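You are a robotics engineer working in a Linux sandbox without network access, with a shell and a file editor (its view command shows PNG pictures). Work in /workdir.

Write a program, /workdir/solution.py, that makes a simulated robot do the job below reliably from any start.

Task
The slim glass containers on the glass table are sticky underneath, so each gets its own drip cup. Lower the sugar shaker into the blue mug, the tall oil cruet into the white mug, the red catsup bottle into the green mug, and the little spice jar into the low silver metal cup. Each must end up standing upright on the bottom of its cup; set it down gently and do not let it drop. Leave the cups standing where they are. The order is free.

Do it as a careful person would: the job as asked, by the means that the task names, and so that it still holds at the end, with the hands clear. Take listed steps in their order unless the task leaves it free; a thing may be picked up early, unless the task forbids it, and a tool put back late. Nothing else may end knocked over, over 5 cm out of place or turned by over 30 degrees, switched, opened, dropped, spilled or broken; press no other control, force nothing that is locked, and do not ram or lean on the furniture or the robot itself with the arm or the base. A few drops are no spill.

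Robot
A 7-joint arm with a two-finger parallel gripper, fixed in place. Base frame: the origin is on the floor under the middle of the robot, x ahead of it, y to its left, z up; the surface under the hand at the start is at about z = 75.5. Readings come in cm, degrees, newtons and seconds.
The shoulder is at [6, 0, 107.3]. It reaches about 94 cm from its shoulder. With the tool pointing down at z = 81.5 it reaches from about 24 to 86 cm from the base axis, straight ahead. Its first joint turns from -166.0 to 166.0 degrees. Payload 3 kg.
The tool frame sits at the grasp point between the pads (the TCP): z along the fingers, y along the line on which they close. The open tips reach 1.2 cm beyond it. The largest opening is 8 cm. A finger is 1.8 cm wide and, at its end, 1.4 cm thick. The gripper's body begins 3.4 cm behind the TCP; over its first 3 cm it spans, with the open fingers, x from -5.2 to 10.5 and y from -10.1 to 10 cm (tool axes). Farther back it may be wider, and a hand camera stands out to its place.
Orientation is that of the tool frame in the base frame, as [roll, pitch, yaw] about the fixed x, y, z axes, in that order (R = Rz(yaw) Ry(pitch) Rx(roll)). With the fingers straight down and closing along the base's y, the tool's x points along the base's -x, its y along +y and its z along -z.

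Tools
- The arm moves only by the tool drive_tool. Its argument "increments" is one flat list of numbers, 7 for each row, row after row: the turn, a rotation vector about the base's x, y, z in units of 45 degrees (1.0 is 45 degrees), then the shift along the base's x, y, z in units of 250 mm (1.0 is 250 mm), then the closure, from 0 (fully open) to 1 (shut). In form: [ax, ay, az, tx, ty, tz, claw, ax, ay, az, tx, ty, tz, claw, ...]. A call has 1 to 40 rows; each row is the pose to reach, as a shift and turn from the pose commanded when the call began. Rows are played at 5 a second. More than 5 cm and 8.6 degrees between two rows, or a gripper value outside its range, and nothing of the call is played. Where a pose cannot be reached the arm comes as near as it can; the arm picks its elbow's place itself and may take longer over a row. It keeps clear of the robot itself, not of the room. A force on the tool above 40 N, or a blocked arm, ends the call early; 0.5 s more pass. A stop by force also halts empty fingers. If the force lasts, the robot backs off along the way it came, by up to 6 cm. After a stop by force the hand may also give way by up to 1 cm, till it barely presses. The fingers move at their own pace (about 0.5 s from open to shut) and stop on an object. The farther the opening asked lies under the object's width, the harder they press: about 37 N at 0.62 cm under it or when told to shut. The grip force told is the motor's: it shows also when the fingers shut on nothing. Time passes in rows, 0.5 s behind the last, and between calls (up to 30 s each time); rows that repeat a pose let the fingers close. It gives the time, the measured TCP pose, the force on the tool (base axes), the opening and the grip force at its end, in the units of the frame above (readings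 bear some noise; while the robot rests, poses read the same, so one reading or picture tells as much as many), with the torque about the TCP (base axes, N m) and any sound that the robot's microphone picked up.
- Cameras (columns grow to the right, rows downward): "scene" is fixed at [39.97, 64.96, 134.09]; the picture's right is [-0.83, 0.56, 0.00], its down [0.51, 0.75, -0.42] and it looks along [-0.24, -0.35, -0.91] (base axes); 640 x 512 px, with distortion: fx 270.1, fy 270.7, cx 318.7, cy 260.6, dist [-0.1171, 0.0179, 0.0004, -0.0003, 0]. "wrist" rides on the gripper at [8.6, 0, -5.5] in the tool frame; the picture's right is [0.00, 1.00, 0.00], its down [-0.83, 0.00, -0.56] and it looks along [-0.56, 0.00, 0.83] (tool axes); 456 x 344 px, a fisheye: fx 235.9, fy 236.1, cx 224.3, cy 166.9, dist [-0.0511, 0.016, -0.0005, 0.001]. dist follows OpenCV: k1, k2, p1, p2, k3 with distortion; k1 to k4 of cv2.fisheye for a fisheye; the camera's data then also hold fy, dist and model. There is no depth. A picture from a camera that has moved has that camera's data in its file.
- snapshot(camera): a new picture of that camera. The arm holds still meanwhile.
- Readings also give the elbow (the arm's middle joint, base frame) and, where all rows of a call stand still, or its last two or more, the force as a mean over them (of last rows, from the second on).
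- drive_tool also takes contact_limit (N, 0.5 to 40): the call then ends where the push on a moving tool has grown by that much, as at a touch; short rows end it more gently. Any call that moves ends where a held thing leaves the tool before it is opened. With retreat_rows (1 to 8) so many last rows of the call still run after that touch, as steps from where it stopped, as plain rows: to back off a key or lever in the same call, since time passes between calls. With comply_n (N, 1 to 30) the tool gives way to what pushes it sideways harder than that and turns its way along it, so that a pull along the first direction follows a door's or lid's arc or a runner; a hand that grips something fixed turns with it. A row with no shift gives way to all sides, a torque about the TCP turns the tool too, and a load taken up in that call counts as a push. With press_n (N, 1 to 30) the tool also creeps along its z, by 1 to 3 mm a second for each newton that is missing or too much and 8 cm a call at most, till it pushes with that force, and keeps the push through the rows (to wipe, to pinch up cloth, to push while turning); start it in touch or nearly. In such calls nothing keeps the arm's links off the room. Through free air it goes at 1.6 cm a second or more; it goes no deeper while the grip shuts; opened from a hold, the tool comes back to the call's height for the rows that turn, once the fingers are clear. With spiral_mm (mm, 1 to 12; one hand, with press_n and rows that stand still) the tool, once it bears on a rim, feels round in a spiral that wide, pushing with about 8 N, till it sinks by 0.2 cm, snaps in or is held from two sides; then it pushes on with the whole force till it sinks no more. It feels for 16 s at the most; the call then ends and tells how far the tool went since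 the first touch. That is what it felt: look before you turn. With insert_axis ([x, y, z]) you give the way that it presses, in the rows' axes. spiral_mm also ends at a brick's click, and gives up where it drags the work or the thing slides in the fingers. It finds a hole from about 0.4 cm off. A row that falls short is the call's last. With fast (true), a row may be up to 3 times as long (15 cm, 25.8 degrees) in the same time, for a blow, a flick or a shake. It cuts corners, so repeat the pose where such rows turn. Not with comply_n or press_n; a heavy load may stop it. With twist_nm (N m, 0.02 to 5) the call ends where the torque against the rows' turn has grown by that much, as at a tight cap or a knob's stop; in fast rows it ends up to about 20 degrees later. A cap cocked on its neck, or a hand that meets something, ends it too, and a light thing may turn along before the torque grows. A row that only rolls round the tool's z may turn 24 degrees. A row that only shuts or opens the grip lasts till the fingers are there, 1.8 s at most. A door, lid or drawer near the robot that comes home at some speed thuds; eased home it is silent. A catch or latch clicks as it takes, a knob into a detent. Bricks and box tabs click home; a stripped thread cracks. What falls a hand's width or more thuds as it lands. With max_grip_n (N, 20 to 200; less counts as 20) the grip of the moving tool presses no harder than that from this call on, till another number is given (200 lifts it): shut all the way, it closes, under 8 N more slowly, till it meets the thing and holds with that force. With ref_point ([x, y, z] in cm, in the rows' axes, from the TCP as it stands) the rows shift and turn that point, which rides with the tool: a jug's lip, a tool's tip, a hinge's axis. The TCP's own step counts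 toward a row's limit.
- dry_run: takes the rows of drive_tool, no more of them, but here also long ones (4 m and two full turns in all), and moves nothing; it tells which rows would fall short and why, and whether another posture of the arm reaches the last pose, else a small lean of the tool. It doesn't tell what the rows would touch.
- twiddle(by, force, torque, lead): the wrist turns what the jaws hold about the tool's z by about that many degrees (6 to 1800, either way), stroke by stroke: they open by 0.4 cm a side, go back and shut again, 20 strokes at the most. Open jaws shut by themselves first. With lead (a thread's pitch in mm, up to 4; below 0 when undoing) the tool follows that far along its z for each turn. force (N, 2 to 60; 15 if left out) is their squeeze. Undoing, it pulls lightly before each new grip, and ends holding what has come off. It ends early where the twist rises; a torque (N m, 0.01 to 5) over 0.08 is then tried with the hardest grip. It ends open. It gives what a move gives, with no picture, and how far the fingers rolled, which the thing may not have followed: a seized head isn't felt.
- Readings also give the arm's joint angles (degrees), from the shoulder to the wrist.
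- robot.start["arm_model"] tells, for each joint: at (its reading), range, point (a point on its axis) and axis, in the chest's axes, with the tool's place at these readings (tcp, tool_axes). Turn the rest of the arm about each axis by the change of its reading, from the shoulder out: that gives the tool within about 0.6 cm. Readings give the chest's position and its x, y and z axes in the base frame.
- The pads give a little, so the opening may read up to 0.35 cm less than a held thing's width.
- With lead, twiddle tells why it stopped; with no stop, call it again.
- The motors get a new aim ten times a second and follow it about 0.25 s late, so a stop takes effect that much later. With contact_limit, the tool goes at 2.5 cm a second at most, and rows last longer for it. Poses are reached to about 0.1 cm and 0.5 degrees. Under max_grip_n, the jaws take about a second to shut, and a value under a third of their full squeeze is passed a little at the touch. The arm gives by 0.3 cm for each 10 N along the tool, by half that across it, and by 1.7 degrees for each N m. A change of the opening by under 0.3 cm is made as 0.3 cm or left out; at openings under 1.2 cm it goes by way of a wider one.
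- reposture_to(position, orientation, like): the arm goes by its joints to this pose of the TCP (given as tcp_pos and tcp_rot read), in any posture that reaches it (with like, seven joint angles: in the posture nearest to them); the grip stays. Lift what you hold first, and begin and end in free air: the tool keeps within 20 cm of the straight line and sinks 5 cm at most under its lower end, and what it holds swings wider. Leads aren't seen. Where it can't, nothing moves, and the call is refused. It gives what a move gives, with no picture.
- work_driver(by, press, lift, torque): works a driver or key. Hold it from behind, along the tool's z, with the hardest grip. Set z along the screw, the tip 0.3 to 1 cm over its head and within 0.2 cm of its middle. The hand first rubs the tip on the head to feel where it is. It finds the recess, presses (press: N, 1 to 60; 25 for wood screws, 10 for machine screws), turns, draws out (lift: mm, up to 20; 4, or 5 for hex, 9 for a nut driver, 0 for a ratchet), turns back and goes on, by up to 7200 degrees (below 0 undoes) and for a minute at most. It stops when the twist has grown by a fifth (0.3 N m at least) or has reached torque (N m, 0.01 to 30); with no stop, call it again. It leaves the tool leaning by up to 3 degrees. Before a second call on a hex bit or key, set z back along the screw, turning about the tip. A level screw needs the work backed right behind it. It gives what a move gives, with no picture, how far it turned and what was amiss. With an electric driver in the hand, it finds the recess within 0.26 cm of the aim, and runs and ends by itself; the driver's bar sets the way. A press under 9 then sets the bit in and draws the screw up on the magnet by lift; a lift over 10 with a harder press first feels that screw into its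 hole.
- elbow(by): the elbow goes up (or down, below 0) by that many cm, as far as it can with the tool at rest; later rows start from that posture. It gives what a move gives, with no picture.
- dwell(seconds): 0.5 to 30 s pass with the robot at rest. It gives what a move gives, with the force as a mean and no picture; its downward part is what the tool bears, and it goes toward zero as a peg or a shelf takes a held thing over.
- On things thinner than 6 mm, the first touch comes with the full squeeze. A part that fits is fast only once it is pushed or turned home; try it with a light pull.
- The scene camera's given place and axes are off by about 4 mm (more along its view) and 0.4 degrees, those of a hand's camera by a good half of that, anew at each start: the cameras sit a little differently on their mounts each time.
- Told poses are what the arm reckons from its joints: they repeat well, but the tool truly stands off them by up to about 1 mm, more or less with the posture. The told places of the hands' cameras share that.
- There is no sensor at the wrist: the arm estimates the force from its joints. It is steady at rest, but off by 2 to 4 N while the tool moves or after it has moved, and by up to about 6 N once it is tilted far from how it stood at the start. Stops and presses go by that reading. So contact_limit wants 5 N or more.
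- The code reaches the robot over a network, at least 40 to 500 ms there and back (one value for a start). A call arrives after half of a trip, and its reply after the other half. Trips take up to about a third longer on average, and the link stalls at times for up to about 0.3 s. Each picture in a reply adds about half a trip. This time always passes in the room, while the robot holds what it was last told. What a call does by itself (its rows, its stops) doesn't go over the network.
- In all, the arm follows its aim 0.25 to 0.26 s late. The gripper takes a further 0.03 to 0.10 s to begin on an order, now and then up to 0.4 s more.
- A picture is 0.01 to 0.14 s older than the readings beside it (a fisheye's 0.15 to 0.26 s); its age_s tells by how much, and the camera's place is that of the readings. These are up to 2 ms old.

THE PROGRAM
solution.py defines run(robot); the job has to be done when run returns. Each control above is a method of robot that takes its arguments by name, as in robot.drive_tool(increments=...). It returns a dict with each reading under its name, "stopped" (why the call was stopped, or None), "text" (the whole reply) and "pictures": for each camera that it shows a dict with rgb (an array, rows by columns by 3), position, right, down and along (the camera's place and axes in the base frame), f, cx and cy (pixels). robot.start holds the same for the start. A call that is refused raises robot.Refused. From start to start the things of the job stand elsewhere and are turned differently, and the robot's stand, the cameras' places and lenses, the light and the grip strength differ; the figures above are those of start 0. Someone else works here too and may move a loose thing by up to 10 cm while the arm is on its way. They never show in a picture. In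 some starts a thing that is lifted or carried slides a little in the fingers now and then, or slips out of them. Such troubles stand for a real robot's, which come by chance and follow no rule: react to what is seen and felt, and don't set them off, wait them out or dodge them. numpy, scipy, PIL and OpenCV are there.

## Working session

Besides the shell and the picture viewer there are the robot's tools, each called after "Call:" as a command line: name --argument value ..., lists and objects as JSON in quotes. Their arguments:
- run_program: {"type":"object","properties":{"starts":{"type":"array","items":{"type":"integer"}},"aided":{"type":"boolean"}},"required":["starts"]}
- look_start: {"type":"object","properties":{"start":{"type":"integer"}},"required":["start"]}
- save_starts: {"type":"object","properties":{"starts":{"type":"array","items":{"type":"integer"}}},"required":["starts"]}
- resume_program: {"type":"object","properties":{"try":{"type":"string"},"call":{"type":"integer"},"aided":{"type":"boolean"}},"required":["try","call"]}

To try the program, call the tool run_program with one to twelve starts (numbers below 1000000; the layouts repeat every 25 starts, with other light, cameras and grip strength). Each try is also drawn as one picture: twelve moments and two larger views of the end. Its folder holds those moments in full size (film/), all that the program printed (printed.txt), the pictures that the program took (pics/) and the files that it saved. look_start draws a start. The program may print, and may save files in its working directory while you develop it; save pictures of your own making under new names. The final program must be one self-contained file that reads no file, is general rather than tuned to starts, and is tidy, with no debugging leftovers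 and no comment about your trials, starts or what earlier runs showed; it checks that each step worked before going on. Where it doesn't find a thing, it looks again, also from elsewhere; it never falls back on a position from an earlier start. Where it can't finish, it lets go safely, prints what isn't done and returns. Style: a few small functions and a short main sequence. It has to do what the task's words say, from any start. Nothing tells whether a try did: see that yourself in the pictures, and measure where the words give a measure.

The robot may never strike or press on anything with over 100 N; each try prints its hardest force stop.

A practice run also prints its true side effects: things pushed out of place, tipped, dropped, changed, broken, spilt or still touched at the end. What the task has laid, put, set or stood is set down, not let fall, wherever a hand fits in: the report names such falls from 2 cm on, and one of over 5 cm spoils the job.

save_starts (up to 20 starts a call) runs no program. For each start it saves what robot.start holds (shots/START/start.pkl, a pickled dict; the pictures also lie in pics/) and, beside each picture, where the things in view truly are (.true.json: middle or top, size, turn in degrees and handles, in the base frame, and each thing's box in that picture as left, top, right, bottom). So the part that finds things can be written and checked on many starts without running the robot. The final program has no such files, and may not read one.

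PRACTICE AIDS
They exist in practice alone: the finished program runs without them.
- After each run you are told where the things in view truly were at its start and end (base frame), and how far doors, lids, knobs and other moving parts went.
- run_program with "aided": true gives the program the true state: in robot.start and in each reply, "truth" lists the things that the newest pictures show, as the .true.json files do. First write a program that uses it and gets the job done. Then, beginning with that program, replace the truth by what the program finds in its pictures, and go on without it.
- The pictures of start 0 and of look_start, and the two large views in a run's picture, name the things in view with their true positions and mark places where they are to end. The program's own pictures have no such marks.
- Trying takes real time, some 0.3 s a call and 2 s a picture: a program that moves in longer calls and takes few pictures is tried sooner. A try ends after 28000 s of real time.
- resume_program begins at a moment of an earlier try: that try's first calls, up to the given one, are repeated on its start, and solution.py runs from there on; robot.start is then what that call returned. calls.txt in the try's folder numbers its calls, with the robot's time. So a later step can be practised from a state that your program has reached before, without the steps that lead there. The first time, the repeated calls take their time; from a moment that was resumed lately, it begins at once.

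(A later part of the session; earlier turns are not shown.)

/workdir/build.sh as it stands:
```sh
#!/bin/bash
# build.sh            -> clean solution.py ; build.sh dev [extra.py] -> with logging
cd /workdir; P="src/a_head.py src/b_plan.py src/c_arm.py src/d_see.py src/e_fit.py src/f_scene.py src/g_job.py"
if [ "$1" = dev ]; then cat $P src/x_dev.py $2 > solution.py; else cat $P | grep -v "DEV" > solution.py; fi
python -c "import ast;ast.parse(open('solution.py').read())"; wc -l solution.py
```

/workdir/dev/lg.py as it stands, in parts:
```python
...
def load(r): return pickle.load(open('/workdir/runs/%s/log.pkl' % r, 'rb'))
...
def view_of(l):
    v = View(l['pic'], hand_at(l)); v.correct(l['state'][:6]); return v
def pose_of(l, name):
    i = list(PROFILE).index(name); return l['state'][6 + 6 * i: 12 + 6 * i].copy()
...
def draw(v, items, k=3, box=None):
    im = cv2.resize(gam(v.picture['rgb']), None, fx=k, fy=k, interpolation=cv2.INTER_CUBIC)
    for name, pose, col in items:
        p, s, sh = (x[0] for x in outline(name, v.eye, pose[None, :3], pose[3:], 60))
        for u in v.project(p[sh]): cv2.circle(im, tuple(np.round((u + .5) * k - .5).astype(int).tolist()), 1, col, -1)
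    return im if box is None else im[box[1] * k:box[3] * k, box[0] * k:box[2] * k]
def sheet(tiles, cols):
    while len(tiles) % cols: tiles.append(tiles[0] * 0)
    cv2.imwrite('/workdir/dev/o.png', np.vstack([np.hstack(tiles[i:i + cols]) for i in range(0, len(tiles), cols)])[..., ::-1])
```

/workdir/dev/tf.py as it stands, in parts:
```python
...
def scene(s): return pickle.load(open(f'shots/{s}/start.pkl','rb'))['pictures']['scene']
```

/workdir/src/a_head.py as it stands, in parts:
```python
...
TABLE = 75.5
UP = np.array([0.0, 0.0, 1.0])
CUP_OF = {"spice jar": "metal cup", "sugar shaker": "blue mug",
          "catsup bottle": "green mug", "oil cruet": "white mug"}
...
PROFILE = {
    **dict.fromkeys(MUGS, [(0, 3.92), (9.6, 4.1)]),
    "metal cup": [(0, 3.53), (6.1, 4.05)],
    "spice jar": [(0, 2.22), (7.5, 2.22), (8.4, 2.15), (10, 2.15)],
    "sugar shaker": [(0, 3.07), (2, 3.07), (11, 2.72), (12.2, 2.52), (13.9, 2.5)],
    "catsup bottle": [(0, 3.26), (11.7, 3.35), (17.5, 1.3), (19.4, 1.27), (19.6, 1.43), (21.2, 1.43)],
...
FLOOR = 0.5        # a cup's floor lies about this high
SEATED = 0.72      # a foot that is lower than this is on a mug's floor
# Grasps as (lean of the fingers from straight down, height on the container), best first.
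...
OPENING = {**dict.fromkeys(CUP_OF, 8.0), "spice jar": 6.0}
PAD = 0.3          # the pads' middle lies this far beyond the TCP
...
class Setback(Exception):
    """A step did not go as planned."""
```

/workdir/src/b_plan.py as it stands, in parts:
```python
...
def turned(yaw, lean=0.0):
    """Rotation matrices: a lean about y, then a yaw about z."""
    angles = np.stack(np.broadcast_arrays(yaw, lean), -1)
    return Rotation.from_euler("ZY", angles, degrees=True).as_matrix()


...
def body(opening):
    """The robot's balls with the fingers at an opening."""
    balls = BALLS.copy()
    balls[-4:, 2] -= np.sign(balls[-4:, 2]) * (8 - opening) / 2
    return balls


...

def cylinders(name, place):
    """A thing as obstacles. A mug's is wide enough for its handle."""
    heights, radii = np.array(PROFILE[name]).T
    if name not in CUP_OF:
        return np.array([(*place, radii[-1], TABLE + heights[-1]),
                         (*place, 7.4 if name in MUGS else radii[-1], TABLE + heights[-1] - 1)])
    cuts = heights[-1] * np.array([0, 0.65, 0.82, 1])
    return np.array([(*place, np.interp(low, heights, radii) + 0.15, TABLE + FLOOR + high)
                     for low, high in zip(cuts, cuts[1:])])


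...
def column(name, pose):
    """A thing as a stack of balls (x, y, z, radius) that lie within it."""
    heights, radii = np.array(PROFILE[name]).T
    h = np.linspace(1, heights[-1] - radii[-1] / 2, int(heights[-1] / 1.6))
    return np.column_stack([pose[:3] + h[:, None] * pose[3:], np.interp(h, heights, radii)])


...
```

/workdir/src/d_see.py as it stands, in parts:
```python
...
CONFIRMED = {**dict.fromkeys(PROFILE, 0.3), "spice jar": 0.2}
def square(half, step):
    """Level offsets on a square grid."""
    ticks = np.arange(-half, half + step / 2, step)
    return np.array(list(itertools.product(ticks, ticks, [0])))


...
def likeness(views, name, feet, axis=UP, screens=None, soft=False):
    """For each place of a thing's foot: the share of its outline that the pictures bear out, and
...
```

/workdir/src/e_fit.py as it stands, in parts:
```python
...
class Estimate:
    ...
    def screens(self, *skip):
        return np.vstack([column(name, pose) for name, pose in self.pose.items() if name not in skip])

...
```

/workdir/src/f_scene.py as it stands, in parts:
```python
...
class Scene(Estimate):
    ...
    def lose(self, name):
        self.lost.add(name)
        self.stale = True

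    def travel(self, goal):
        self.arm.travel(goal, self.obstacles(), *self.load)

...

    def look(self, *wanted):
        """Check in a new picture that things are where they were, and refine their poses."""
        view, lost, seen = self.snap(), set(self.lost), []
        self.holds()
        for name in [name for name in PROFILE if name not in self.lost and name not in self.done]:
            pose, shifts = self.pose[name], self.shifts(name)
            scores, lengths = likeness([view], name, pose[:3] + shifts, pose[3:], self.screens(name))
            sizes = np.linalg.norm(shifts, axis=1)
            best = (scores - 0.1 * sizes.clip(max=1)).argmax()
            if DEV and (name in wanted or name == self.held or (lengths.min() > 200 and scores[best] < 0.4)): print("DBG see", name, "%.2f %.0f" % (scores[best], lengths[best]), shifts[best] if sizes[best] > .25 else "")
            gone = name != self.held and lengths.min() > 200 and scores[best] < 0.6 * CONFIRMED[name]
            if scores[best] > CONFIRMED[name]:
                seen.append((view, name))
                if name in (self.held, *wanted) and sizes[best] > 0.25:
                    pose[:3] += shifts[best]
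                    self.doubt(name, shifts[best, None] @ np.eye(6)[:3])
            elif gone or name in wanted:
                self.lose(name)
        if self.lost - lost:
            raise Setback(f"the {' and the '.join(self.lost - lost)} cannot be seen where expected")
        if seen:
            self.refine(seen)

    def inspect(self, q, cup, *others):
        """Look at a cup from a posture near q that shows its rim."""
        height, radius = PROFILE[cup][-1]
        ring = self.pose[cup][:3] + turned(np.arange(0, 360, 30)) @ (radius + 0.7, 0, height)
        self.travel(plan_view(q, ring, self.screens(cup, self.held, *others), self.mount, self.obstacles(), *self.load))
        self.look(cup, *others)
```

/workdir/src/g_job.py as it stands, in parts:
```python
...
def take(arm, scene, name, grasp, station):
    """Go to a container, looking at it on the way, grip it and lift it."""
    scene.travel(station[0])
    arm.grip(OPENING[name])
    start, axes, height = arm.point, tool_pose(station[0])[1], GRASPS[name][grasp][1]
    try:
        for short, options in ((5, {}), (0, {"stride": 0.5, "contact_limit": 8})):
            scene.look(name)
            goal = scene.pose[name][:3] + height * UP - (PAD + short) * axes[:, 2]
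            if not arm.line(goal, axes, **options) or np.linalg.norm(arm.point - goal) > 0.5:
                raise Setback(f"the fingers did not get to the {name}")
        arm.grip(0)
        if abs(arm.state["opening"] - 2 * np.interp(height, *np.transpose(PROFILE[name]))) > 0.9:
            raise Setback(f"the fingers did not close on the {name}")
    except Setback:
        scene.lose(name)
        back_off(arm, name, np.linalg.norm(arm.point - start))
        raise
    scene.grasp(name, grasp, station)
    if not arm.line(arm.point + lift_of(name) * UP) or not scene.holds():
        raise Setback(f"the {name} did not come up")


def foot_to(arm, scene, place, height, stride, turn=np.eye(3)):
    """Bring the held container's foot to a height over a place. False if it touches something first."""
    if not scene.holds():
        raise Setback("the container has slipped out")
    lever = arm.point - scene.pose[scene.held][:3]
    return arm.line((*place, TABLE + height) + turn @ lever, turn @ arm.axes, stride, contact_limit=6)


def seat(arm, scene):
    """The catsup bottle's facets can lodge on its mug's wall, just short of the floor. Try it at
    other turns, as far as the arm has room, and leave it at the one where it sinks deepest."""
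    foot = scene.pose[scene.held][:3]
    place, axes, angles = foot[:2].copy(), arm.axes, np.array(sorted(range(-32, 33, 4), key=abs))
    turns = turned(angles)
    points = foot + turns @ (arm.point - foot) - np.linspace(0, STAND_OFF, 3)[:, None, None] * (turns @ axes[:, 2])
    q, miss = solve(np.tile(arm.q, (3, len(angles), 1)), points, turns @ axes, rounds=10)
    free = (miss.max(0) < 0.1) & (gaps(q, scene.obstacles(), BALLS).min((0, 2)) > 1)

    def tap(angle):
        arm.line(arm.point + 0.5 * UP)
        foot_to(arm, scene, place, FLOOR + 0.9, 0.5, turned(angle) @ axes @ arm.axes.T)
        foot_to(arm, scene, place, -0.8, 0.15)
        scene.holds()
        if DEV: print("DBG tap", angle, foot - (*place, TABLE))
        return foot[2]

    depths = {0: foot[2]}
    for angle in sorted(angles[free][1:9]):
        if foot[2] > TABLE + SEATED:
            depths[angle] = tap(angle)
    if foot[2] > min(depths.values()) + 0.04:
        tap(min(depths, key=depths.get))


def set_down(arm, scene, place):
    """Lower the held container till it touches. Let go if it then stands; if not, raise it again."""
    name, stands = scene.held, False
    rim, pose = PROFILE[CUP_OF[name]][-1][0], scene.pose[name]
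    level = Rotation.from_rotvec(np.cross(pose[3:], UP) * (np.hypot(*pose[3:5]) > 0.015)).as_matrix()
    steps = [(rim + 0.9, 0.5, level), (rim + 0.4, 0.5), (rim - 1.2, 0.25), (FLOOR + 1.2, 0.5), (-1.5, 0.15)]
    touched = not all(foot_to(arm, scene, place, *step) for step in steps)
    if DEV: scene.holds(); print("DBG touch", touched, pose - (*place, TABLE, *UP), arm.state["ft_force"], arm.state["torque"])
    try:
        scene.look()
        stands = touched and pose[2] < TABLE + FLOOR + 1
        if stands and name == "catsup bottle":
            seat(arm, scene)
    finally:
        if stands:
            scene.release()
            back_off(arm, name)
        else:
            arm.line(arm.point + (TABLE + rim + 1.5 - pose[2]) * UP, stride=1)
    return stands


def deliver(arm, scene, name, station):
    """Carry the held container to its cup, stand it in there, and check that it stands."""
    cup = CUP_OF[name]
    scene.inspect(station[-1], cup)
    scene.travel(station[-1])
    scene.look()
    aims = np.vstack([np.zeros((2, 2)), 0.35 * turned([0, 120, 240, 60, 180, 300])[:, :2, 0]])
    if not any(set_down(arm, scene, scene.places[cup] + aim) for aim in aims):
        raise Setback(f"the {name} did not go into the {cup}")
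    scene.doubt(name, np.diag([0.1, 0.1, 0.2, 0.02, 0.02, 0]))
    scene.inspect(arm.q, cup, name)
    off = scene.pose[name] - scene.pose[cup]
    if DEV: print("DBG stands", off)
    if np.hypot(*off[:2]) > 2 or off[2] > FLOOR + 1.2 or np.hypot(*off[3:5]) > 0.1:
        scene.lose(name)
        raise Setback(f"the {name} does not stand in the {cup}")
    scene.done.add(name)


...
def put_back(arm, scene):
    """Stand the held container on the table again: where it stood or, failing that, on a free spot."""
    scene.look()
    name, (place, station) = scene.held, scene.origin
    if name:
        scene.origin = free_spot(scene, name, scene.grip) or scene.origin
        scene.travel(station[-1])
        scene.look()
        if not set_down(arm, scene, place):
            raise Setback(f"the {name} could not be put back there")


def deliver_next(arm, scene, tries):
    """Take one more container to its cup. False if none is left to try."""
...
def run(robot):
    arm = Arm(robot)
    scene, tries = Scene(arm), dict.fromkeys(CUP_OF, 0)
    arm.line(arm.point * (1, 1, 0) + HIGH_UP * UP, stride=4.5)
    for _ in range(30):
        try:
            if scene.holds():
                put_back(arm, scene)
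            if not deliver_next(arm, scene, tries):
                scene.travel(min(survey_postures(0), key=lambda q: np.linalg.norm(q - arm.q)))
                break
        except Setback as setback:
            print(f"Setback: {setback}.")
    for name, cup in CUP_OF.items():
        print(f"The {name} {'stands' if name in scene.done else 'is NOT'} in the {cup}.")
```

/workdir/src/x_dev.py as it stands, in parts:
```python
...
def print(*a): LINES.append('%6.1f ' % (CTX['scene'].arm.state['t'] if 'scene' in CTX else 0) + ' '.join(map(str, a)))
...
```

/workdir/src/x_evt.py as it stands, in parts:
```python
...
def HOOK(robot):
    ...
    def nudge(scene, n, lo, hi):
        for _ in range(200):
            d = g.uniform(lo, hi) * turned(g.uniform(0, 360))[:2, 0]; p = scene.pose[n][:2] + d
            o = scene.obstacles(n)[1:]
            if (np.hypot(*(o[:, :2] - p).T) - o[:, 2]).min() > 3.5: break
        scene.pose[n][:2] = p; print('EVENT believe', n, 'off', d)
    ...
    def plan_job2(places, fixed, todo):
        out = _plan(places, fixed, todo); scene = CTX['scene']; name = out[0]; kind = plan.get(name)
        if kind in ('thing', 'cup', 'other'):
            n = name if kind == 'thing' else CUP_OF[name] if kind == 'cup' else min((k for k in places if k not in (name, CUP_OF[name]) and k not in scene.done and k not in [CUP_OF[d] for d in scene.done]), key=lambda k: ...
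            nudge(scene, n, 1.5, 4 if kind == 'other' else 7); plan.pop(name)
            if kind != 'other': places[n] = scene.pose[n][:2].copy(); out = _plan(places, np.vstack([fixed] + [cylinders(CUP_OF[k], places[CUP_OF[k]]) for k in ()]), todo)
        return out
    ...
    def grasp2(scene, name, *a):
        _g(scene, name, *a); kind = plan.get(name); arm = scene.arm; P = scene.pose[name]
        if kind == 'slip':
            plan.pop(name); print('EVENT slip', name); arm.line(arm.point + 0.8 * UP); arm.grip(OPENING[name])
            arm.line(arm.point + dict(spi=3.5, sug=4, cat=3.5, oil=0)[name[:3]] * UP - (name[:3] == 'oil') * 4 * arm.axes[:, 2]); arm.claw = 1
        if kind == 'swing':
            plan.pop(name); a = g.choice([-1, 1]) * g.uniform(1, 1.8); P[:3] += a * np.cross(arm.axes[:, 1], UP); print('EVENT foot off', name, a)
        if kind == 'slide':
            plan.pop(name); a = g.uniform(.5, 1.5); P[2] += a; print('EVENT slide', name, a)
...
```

```bash
cd /workdir; sed -i "s/^runs = .*/runs = sorted(glob.glob('runs\/019_*'))/" dev/wide.py; time python dev/wide.py
```

```text
('cup', 'blue mug') 13 own min 0.64  far max 0.43  min(own-far) 0.27  wrongly confirmed 0.16  farthest 9.9
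('cup', 'green mug') 12 own min 0.61  far max 0.46  min(own-far) 0.19  wrongly confirmed 0.15  farthest 5.1
('cup', 'metal cup') 12 own min 0.64  far max 0.37  min(own-far) 0.33  wrongly confirmed 0.06  farthest 9.9
('cup', 'white mug') 12 own min 0.66  far max 0.44  min(own-far) 0.26  wrongly confirmed 0.11  farthest 8.6
('take1', 'catsup bottle') 12 own min 0.53  far max 0.48  min(own-far) 0.07  wrongly confirmed 0.05  farthest 8.4
('take1', 'oil cruet') 12 own min 0.44  far max 0.48  min(own-far) 0.02  wrongly confirmed 0.17  farthest 9.6
('take1', 'spice jar') 12 own min 0.24  far max 0.27  min(own-far) 0.13  wrongly confirmed 0.02  farthest 8.8
('take1', 'sugar shaker') 14 own min 0.51  far max 0.33  min(own-far) 0.21  wrongly confirmed 0.01  farthest 2.3
('take2', 'catsup bottle') 12 own min 0.52  far max 0.49  min(own-far) 0.11  wrongly confirmed 0.02  farthest 8.4
('take2', 'oil cruet') 12 own min 0.43  far max 0.44  min(own-far) 0.04  wrongly confirmed 0.15  farthest 9.9
('take2', 'spice jar') 12 own min 0.31  far max 0.24  min(own-far) 0.15  wrongly confirmed 0.01  farthest 9.9
('take2', 'sugar shaker') 14 own min 0.49  far max 0.38  min(own-far) 0.23  wrongly confirmed 0.01  farthest 6.8
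real	0m57.791s
user	0m43.785s
sys	0m14.563s
```

```bash
cd /workdir; cat > dev/t.py <<'EOF'
import sys; sys.path.insert(0,'dev')
from lg import *
L=load('021_start103'); T=[]
for l in L:
    if any(abs(l['t']-t)<.5 for t in (209.2,313.8,427)):
        v=view_of(l); im=draw(v,[('white mug',pose_of(l,'white mug'),(255,0,0)),('oil cruet',pose_of(l,'oil cruet'),(0,255,0))],k=2)
        m=cv2.resize(v.edges[...,2],None,fx=2,fy=2); im[m<.5]//=2; T.append(im); print(l['t'],l['q'],l['point'])
sheet(T,3)
EOF
python dev/t.py
```

```text
209.2 [ 28.6 -10.1  14.7 129.8 115.9  38.7  53.9] [ 45.92  45.53 119.  ]
313.8 [ 71.6  -3.3 -21.9 131.  134.3  35.6  33.8] [ 43.05  49.02 111.44]
427.0 [ 21.5   5.4   7.4 127.3 121.2  47.   39.6] [ 57.71  37.38 107.73]
```

View /workdir/dev/o.png

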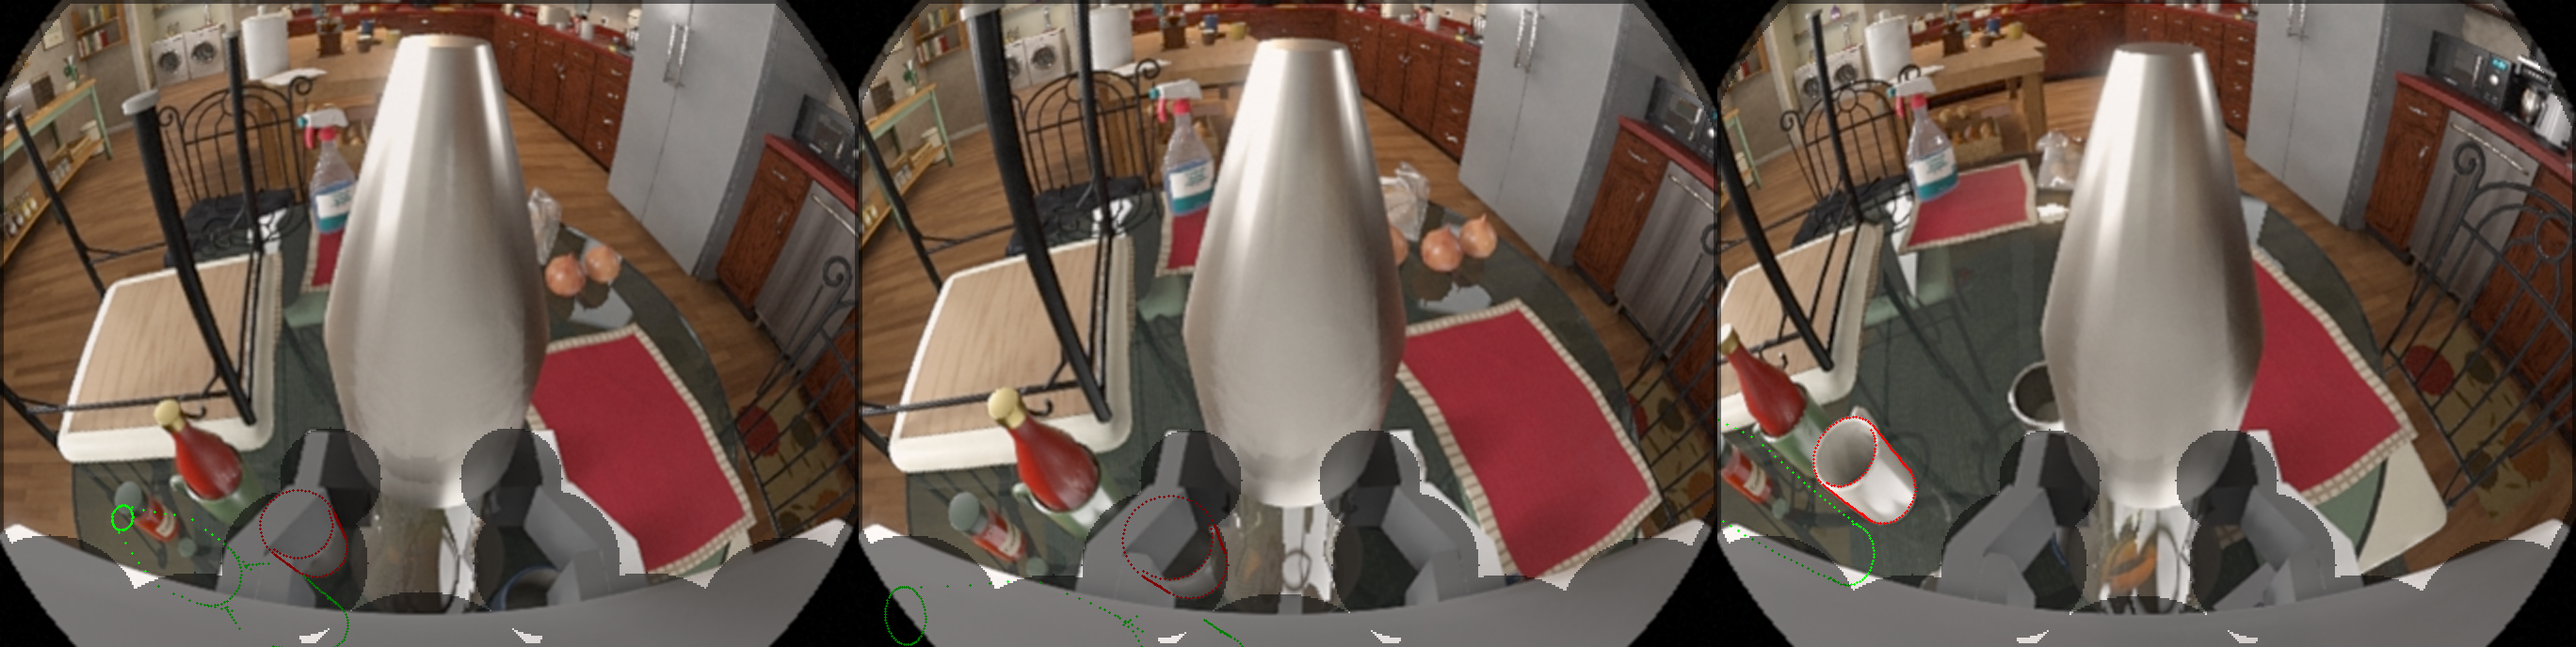

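```bash
cd /workdir; cp -r src dev/src_bak_$(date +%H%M); python - <<'EOF'
import re
def sub(f,a,b):
    s=open(f).read(); assert s.count(a)==1,(f,a,s.count(a)); open(f,'w').write(s.replace(a,b))
sub('src/a_head.py','SEATED = 0.72      #','SEATED = 0.62      #')
sub('src/b_plan.py','''    heights, radii = np.array(PROFILE[name]).T
    load = [(7, *(PAD * UP + (h - height) * upright), np.interp(h, heights, radii) + 0.3)
            for h in np.arange(2, heights[-1], 2.5)]
    return np.vstack([body(OPENING[name]), load]), upright
''','''    load = [(7, *(PAD * UP + (h - height) * upright), radius_at(name, h) + 0.3)
            for h in np.arange(2, PROFILE[name][-1][0], 2.5)]
    return np.vstack([body(2 * radius_at(name, height)), load]), upright
''')
sub('src/b_plan.py','''def cylinders(name, place):''','''def radius_at(name, height):
    return np.interp(height, *np.transpose(PROFILE[name]))


def cylinders(name, place):''')
sub('src/g_job.py','2 * np.interp(height, *np.transpose(PROFILE[name]))','2 * radius_at(name, height)')
sub('src/f_scene.py','''    def look(self, *wanted):''','''    def fits_elsewhere(self, view, name, score):
        """Whether a thing's outline fits a picture better a little way off its place."""
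        pose = self.pose[name]
        return likeness([view], name, pose[:3] + square(4, 0.2), pose[3:], self.screens(name))[0].max() > score + 0.04

    def look(self, *wanted):''')
sub('src/f_scene.py','''            if scores[best] > CONFIRMED[name]:
''','''            if scores[best] > CONFIRMED[name] and not (name in wanted and self.fits_elsewhere(view, name, scores.max())):
''')
sub('src/g_job.py','''    place, axes, angles = foot[:2].copy(), arm.axes, np.array(sorted(range(-32, 33, 4), key=abs))
''','''    place, lodged, axes = foot[:2].copy(), foot[2] - TABLE, arm.axes
    angles = np.array(sorted(range(-32, 33, 4), key=abs))
''')
sub('src/g_job.py','''        foot_to(arm, scene, place, FLOOR + 0.9, 0.5, turned(angle) @ axes @ arm.axes.T)
        foot_to(arm, scene, place, -0.8, 0.15)
''','''        foot_to(arm, scene, place, lodged + 0.6, 0.5, turned(angle) @ axes @ arm.axes.T)
        foot_to(arm, scene, place, lodged - 1.7, 0.15)
''')
sub('src/g_job.py','''def set_down(arm, scene, place):
    """Lower the held container till it touches. Let go if it then stands; if not, raise it again."""''','''def set_down(arm, scene, place, slide):
    """Lower the held container till it touches. Let go if it then stands, allowing that it may have
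    slid this far in the fingers unseen; if not, raise it again."""''')
sub('src/g_job.py','(FLOOR + 1.2, 0.5), (-1.5, 0.15)]','(FLOOR + slide + 0.2, 0.5), (-3, 0.15)]')
sub('src/g_job.py','pose[2] < TABLE + FLOOR + 1\n','pose[2] < TABLE + FLOOR + slide\n')
sub('src/g_job.py','''    scene.inspect(station[-1], cup)
    scene.travel(station[-1])
    scene.look()
    aims = np.vstack([np.zeros((2, 2)), 0.35 * turned([0, 120, 240, 60, 180, 300])[:, :2, 0]])
    if not any(set_down(arm, scene, scene.places[cup] + aim) for aim in aims):
        raise Setback(f"the {name} did not go into the {cup}")
''','''    for attempt, aim in enumerate([0, 0, *0.35 * turned([0, 180, 90, 270])[:, :2, 0]]):
        if attempt < 2:
            scene.inspect(station[-1], cup)
            scene.travel(station[-1])
            scene.look()
        if set_down(arm, scene, scene.places[cup] + aim, slide=2.3 if attempt else 1):
            break
    else:
        raise Setback(f"the {name} did not go into the {cup}")
''')
sub('src/g_job.py','''        if not set_down(arm, scene, place):
            raise Setback(f"the {name} could not be put back there")
''','''        if not set_down(arm, scene, place, slide=2):
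            raise Setback(f"the {name} could not be put back there")
        scene.lose(name)
''')
sub('src/g_job.py','''    for _ in range(30):''','''    for rounds_left in range(30, 0, -1):''')
sub('src/g_job.py','''            if not deliver_next(arm, scene, tries):''','''            if rounds_left < 8 or not deliver_next(arm, scene, tries):''')
sub('src/g_job.py','''except Setback as setback:''','''except (Setback, robot.Refused) as setback:''')
EOF
./build.sh dev; cat dev/fake2.py | head -60; cat > dev/wide2.py <<'EOF'
import sys; sys.path.insert(0,'dev')
from lg import *
import os, collections
runs = sorted(glob.glob('runs/019_*'))
res=collections.defaultdict(list)
for r in runs:
    L=load(os.path.basename(r))
    for i,l in enumerate(L[:-1]):
        tag=l['tag']
        if 'take/look' in tag or ('inspect/look' in tag):
            nxt=L[i+1]; todo=[]
            if 'take' in tag:
                name=next(x['held'] for x in L[i:] if x['held'])
                kind='take2' if 'take' not in nxt['tag'] else 'take1'
                todo=[(kind,name,pose_of(nxt if kind=='take1' else l,name))]
            elif l['held']:
                name=CUP_OF[l['held']]; todo=[('cup',name,pose_of(nxt,name))]
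            else:
                name=L[i-1]['held']; todo=[('after',n,pose_of(nxt,n)) for n in (name,CUP_OF[name])]
            for kind,name,P in todo:
                v=view_of(l)
                scr=np.vstack([column(n,pose_of(l,n)) for n in PROFILE if n!=name and n!=l['held']])
                G=square(14,0.2); S,_=likeness([v],name,P[:3]+G,P[3:],scr); S=S.reshape(141,141).astype(np.float32)
                d=np.hypot(*G.T[:2]).reshape(141,141)
                free=np.all([np.hypot(*(P[:2]+G[:,:2]-pose_of(l,n)[:2]).T)>PROFILE[n][0][1]+PROFILE[name][0][1] for n in PROFILE if n!=name and n!=l['held']],0).reshape(141,141)
                loc=cv2.dilate(S,np.ones((7,7))); wide=cv2.dilate(S,np.ones((41,41)))
                ok=(loc>CONFIRMED[name])&(wide<=loc+0.04)
                res[kind,name].append((ok[d<.35].mean(), ok[(d>1.3)&(d<4)].mean(), ok[(d>4)&(d<10)&free].mean()))
for k in sorted(res):
    a=np.array(res[k]); print(k,len(a),'right confirmed %.2f (min %.2f) wrong 1.3-4: %.3f  wrong 4-10: %.3f'%(a[:,0].mean(),a[:,0].min(),a[:,1].mean(),a[:,2].mean()))
EOF
time python dev/wide2.py
```

```text
1017 solution.py
# kinematic stand-in with logged survey pictures; afterwards looks only follow the grip
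import sys,pickle,glob,numpy as np,os,time
from scipy.spatial.transform import Rotation as Rot
G={}; exec(open('/workdir/solution.py').read(),G); G['FINAL_SURVEY']=False
class Fake:
    class Refused(Exception): pass
    def __init__(s,d):
        n=int(d.split('start')[1]); s.start=pickle.load(open(f'/workdir/shots/{n%25}/start.pkl','rb')); s.q=np.array(s.start['joint angles']); s.t=0; s.o=8
        s.L=[l for l in pickle.load(open(d+'/log.pkl','rb')) if l['tag']=='survey']
    def st(s,stop=None):
        p,R=G['tool_pose'](s.q); return {'t':round(s.t,1),'tcp_pos':list(p),'tcp_rot':G['angles_of'](R),'joint angles':s.q,'stopped':stop,'opening':s.o,'ft_force':0,'torque':0,'text':'','finger_force':0}
    def drive_tool(s,increments,**k):
        p,R=G['tool_pose'](s.q); sc=G['CTX'].get('scene'); rows=np.reshape(increments,(-1,7)); d=np.diff(np.vstack([0*rows[:1],rows]),axis=0)
        assert len(rows)<=40 and np.linalg.norm(d[:,:3],axis=1).max()*45<8.6 and np.linalg.norm(d[:,3:6],axis=1).max()*25<5,rows
        for r in rows:
            s.q=G['solve'](s.q,p+25*r[3:6],Rot.from_rotvec(r[:3]*45,degrees=True).as_matrix()@R)[0]; s.t+=.2
            if not r[6]: s.o=8
            elif s.o==8: n=min(G['CUP_OF'],key=lambda n:np.hypot(*(sc.places[n]-p[:2]))); s.o=dict(spi=4.4,sug=5.2,cat=2.7,oil=2.7)[n[:3]]
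            if sc and sc.held and 'contact_limit' in k and sc.pose[sc.held][2]+25*r[5]<76.2: return s.st('touch')
        s.t+=.7; return s.st()
    def reposture_to(s,position,orientation,like):
        assert abs(Rot.from_euler('xyz',orientation,degrees=True).as_matrix()-G['tool_pose'](np.array(like))[1]).max()<1e-6
        s.t+=.9+.03*abs(s.q-like).max(); s.q=np.array(like); return s.st()
    def dwell(s,seconds): s.t+=seconds; return s.st()
    def snapshot(s,camera): p=G['tool_pose'](s.q)[0]; return dict(text='',pictures={camera:min(s.L,key=lambda l:np.linalg.norm(l['point']-p))['pic']})
os.chdir('/tmp'); G['CONFIRMED'].update({k:-1 for k in G['CONFIRMED']}); look=G['Scene'].look
def quiet(self,*w):
    self.holds(); st=self.state.copy(); look(self,*w); self.state[:]=st
G['Scene'].look=quiet
for n in sys.argv[1:]:
    G['LINES'].clear(); G['LOG'].clear(); G['CTX'].clear(); f=Fake(glob.glob(f'/workdir/runs/01[46]_start{n}')[0]); G['run'](f)
    print(n,'t %.0f'%f.t,*[l[16:] for l in G['LINES'] if 'DBG plan' in l][:1],' '.join(l.split()[4]+'/'+l.split()[6] for l in G['LINES'] if 'DBG route' in l and (float(l.split()[4])>1 or 'fail' in l)),'incup',[l.split()[-1] for l in G['LINES'] if 'in cup' in l],flush=True)
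('after', 'blue mug') 12 right confirmed 1.00 (min 1.00) wrong 1.3-4: 0.000  wrong 4-10: 0.008
('after', 'catsup bottle') 12 right confirmed 1.00 (min 1.00) wrong 1.3-4: 0.000  wrong 4-10: 0.009
('after', 'green mug') 12 right confirmed 0.92 (min 0.00) wrong 1.3-4: 0.014  wrong 4-10: 0.008
('after', 'metal cup') 12 right confirmed 1.00 (min 1.00) wrong 1.3-4: 0.000  wrong 4-10: 0.000
('after', 'oil cruet') 12 right confirmed 0.89 (min 0.00) wrong 1.3-4: 0.023  wrong 4-10: 0.026
('after', 'spice jar') 12 right confirmed 1.00 (min 1.00) wrong 1.3-4: 0.000  wrong 4-10: 0.014
('after', 'sugar shaker') 12 right confirmed 1.00 (min 1.00) wrong 1.3-4: 0.004  wrong 4-10: 0.003
('after', 'white mug') 12 right confirmed 1.00 (min 1.00) wrong 1.3-4: 0.000  wrong 4-10: 0.007
('cup', 'blue mug') 13 right confirmed 1.00 (min 1.00) wrong 1.3-4: 0.000  wrong 4-10: 0.008
('cup', 'green mug') 12 right confirmed 1.00 (min 1.00) wrong 1.3-4: 0.000  wrong 4-10: 0.003
('cup', 'metal cup') 12 right confirmed 1.00 (min 1.00) wrong 1.3-4: 0.000  wrong 4-10: 0.004
('cup', 'white mug') 12 right confirmed 1.00 (min 1.00) wrong 1.3-4: 0.000  wrong 4-10: 0.005
('take1', 'catsup bottle') 12 right confirmed 1.00 (min 1.00) wrong 1.3-4: 0.000  wrong 4-10: 0.005
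('take1', 'oil cruet') 12 right confirmed 1.00 (min 1.00) wrong 1.3-4: 0.003  wrong 4-10: 0.008
('take1', 'spice jar') 12 right confirmed 1.00 (min 1.00) wrong 1.3-4: 0.000  wrong 4-10: 0.006
('take1', 'sugar shaker') 14 right confirmed 1.00 (min 1.00) wrong 1.3-4: 0.000  wrong 4-10: 0.000
('take2', 'catsup bottle') 12 right confirmed 1.00 (min 1.00) wrong 1.3-4: 0.000  wrong 4-10: 0.010
('take2', 'oil cruet') 12 right confirmed 1.00 (min 1.00) wrong 1.3-4: 0.004  wrong 4-10: 0.023
('take2', 'spice jar') 12 right confirmed 1.00 (min 1.00) wrong 1.3-4: 0.000  wrong 4-10: 0.008
('take2', 'sugar shaker') 14 right confirmed 1.00 (min 1.00) wrong 1.3-4: 0.000  wrong 4-10: 0.001
real	6m48.307s
user	4m41.716s
sys	2m9.513s
```

```bash
cd /workdir; cat > dev/t.py <<'EOF'
import sys; sys.path.insert(0,'dev')
from lg import *
import os
T=[]
for r in sorted(glob.glob('runs/019_*')):
    L=load(os.path.basename(r))
    for i,l in enumerate(L[:-1]):
        if 'inspect/look' in l['tag'] and not l['held']:
            name=L[i-1]['held']
            for n in (name,CUP_OF[name]):
                if n not in ('green mug','oil cruet'): continue
                P=pose_of(L[i+1],n); v=view_of(l)
                scr=np.vstack([column(k,pose_of(l,k)) for k in PROFILE if k!=n])
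                G=square(4,.2); S,ln=likeness([v],n,P[:3]+G,P[3:],scr); d=np.hypot(*G.T[:2])
                own=S[d<.7].max(); print(r,n,'%.2f %.2f'%(own,S.max()),G[S.argmax()],int(ln[d.argmin()]),int(ln[S.argmax()]))
                if S.max()>own+.02: T.append(draw(v,[(n,P,(255,0,0)),(n,P+np.r_[G[S.argmax()],0,0,0],(0,255,0))],k=2))
sheet(T,2)
EOF
python dev/t.py
```

```text
runs/019_start1004 green mug 0.62 0.65 [-0.6 -0.6  0. ] 256 171
runs/019_start1004 oil cruet 0.53 0.53 [0.  0.2 0. ] 536 532
runs/019_start123446 oil cruet 0.41 0.46 [ 1.  -2.6  0. ] 331 499
runs/019_start123446 green mug 0.56 0.56 [-0.2 -0.4  0. ] 181 165
runs/019_start2014 green mug 0.53 0.61 [2.  1.2 0. ] 334 108
runs/019_start2014 oil cruet 0.45 0.48 [-0.6 -1.6  0. ] 412 512
runs/019_start234562 oil cruet 0.52 0.52 [0.  0.2 0. ] 455 438
runs/019_start234562 green mug 0.64 0.64 [ 0.  -0.2  0. ] 322 322
runs/019_start3020 oil cruet 0.45 0.45 [0.  0.2 0. ] 483 479
runs/019_start3020 green mug 0.67 0.67 [-0.2 -0.4  0. ] 259 273
runs/019_start345613 green mug 0.68 0.68 [0. 0. 0.] 247 247
runs/019_start345613 oil cruet 0.51 0.51 [0.  0.2 0. ] 415 412
runs/019_start40000 oil cruet 0.52 0.52 [0.  0.2 0. ] 433 402
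runs/019_start40000 green mug 0.66 0.66 [0. 0. 0.] 263 263
runs/019_start456723 oil cruet 0.53 0.53 [0. 0. 0.] 449 449
runs/019_start456723 green mug 0.57 0.57 [0.2 0.  0. ] 290 290
runs/019_start50005 green mug 0.74 0.74 [0. 0. 0.] 258 258
runs/019_start50005 oil cruet 0.47 0.47 [0. 0. 0.] 541 541
runs/019_start567816 green mug 0.59 0.59 [-0.2 -0.2  0. ] 228 214
runs/019_start567816 oil cruet 0.64 0.64 [0. 0. 0.] 589 589
runs/019_start60017 green mug 0.63 0.63 [0. 0. 0.] 251 251
runs/019_start60017 oil cruet 0.54 0.54 [0. 0. 0.] 523 523
runs/019_start70006 oil cruet 0.62 0.62 [0. 0. 0.] 572 572
runs/019_start70006 green mug 0.47 0.47 [ 0.  -0.2  0. ] 277 266
```

View /workdir/dev/o.png

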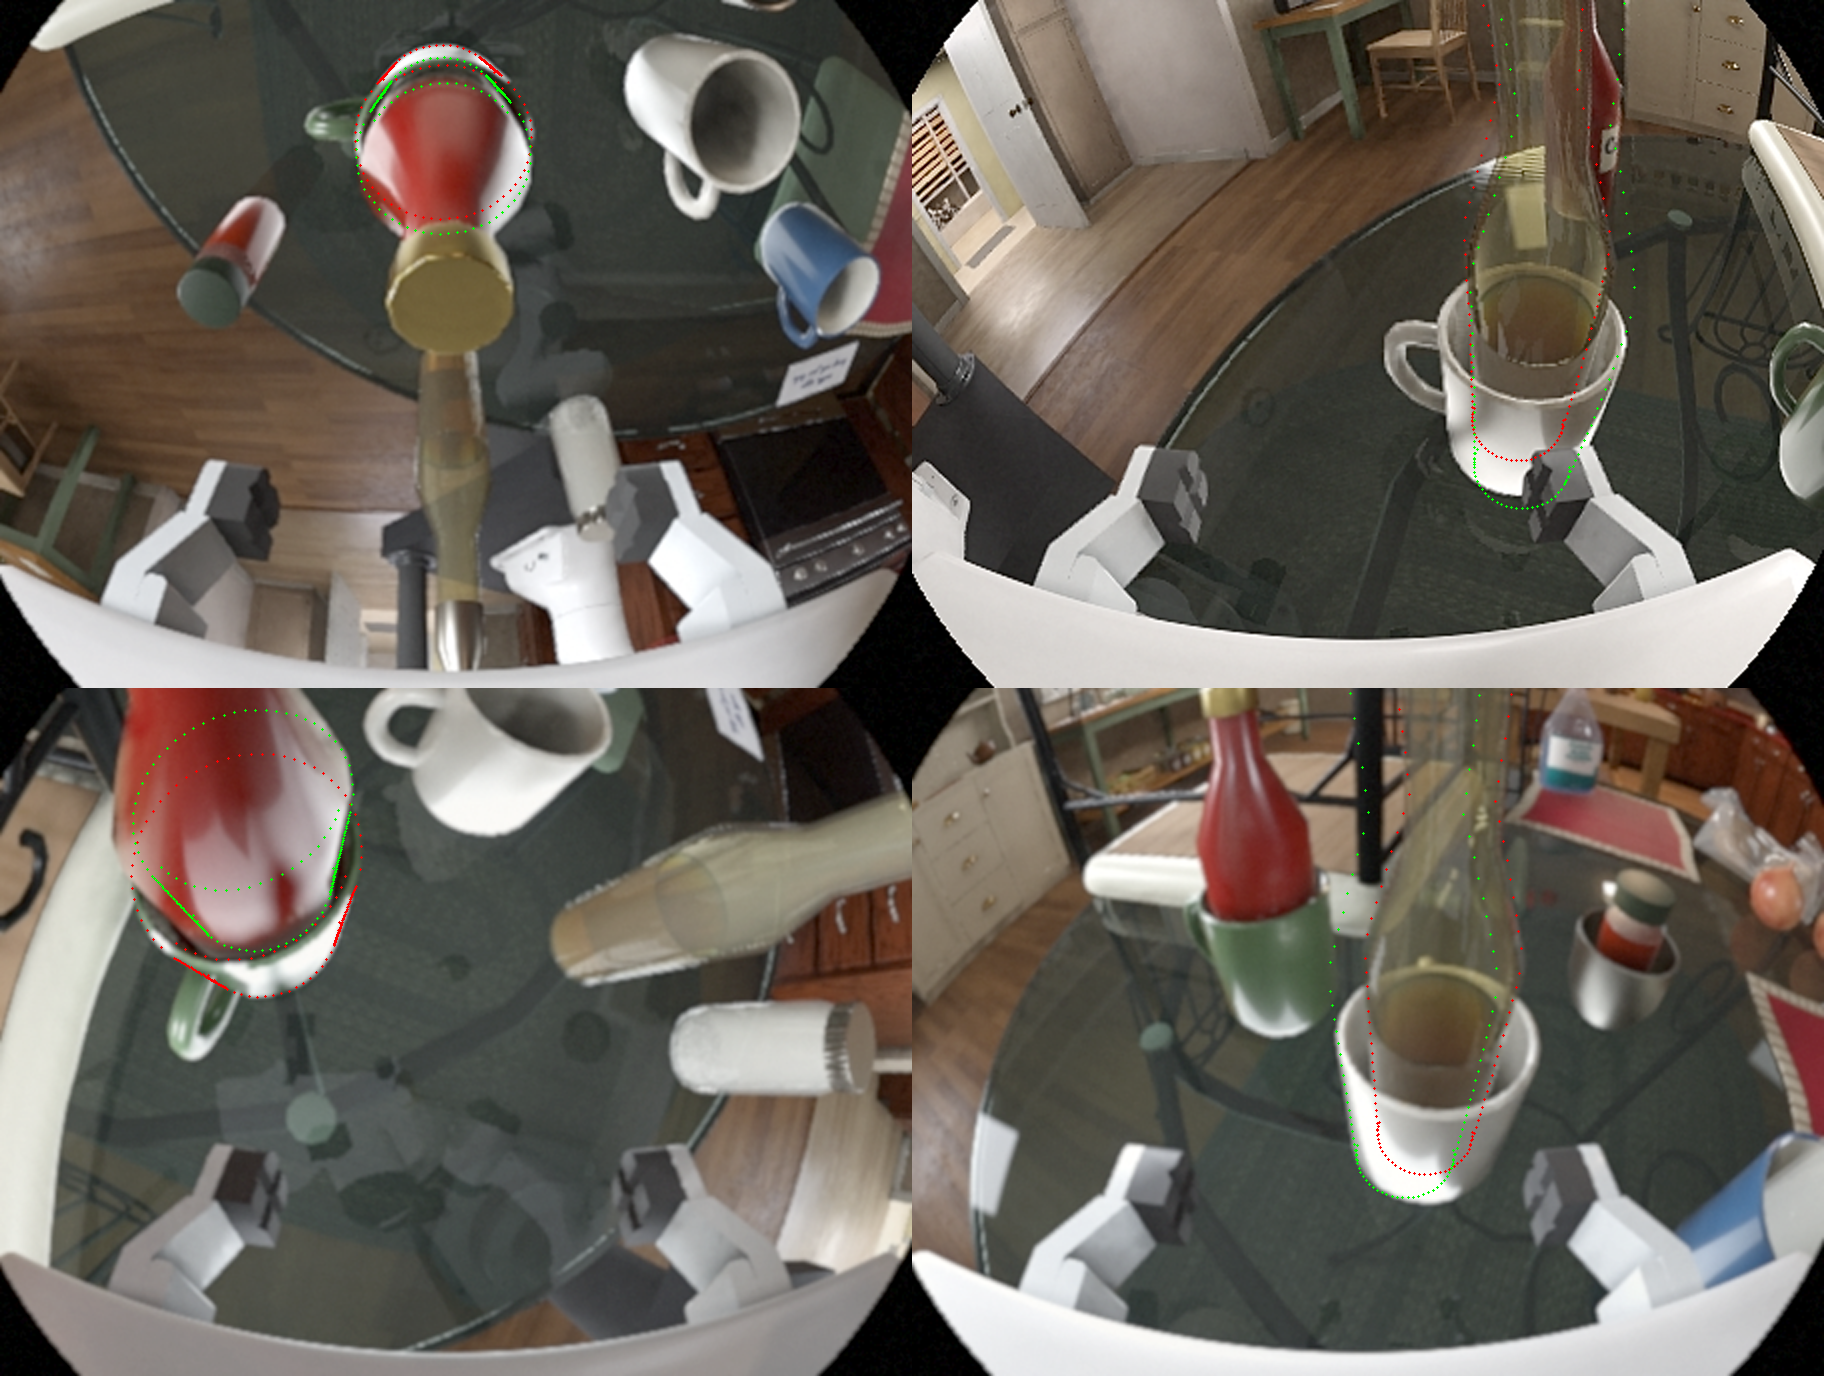

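```bash
cd /workdir; python - <<'EOF'
def sub(f,a,b):
    s=open(f).read(); assert s.count(a)==1,(f,a,s.count(a)); open(f,'w').write(s.replace(a,b))
sub('src/f_scene.py','''            if scores[best] > CONFIRMED[name] and not (name in wanted and self.fits_elsewhere(view, name, scores.max())):
''','''            moved = wanted == (name,) and self.fits_elsewhere(view, name, scores.max())
            if scores[best] > CONFIRMED[name] and not moved:
''')
s=open('src/x_evt.py').read()
# physical swing in the belief: turn about the closing axis through the pads
s=s.replace("""plan.pop(name); a = g.choice([-1, 1]) * g.uniform(1, 1.8); P[:3] += a * np.cross(arm.axes[:, 1], UP); print('EVENT foot off', name, a)""",
"""plan.pop(name); a = g.choice([-1, 1]) * g.uniform(2.5, 5); R = Rotation.from_rotvec(a * arm.axes[:, 1], degrees=True).as_matrix(); P[:3] = arm.point + R @ (P[:3] - arm.point); P[3:] = R @ P[3:]; print('EVENT swing', name, a)""")
s=s.replace("nudge(scene, n, 1.5, 4 if kind == 'other' else 7)","nudge(scene, n, 0.8, 4 if kind == 'other' else 5)")
open('src/x_evt.py','w').write(s)
EOF
./build.sh dev; sed -i "s/^G\['Scene'\].look=quiet/G['Scene'].look=quiet; G['Scene'].fits_elsewhere=lambda *a: False/" dev/fake2.py; sed -i "s/if not r\[6\]: s.o=8/if r[6]<.9: s.o=8*(1-r[6])/; s/elif s.o==8:/elif s.o>5.9:/" dev/fake2.py; ls runs | grep "^01[46]" | tr '\n' ' '; time python dev/fake2.py 39 45 2>&1 | cut -c1-400; ./build.sh dev src/x_evt.py
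```

```text
1018 solution.py
014_start0 014_start1 014_start10 014_start11 014_start2 014_start3 014_start4 014_start5 014_start6 014_start7 014_start8 014_start9 016_start37 016_start38 016_start39 016_start40 016_start41 016_start42 016_start43 016_start44 016_start45 016_start46 016_start47 016_start48  touches 4 wall 32
39 t 233 [('spi', 30, 1.0), ('cat', 45, 3.3), ('oil', 80, 3.9), ('sug', 15, 2.6)]  incup []
 touches 4 wall 31
45 t 261 [('sug', 45, 2.5), ('oil', 80, 4.0), ('spi', 30, 0.7), ('cat', 0, 3.8)] 1.3/185 incup []
1053 solution.py
real	1m4.088s
user	1m9.515s
sys	0m2.660s
```

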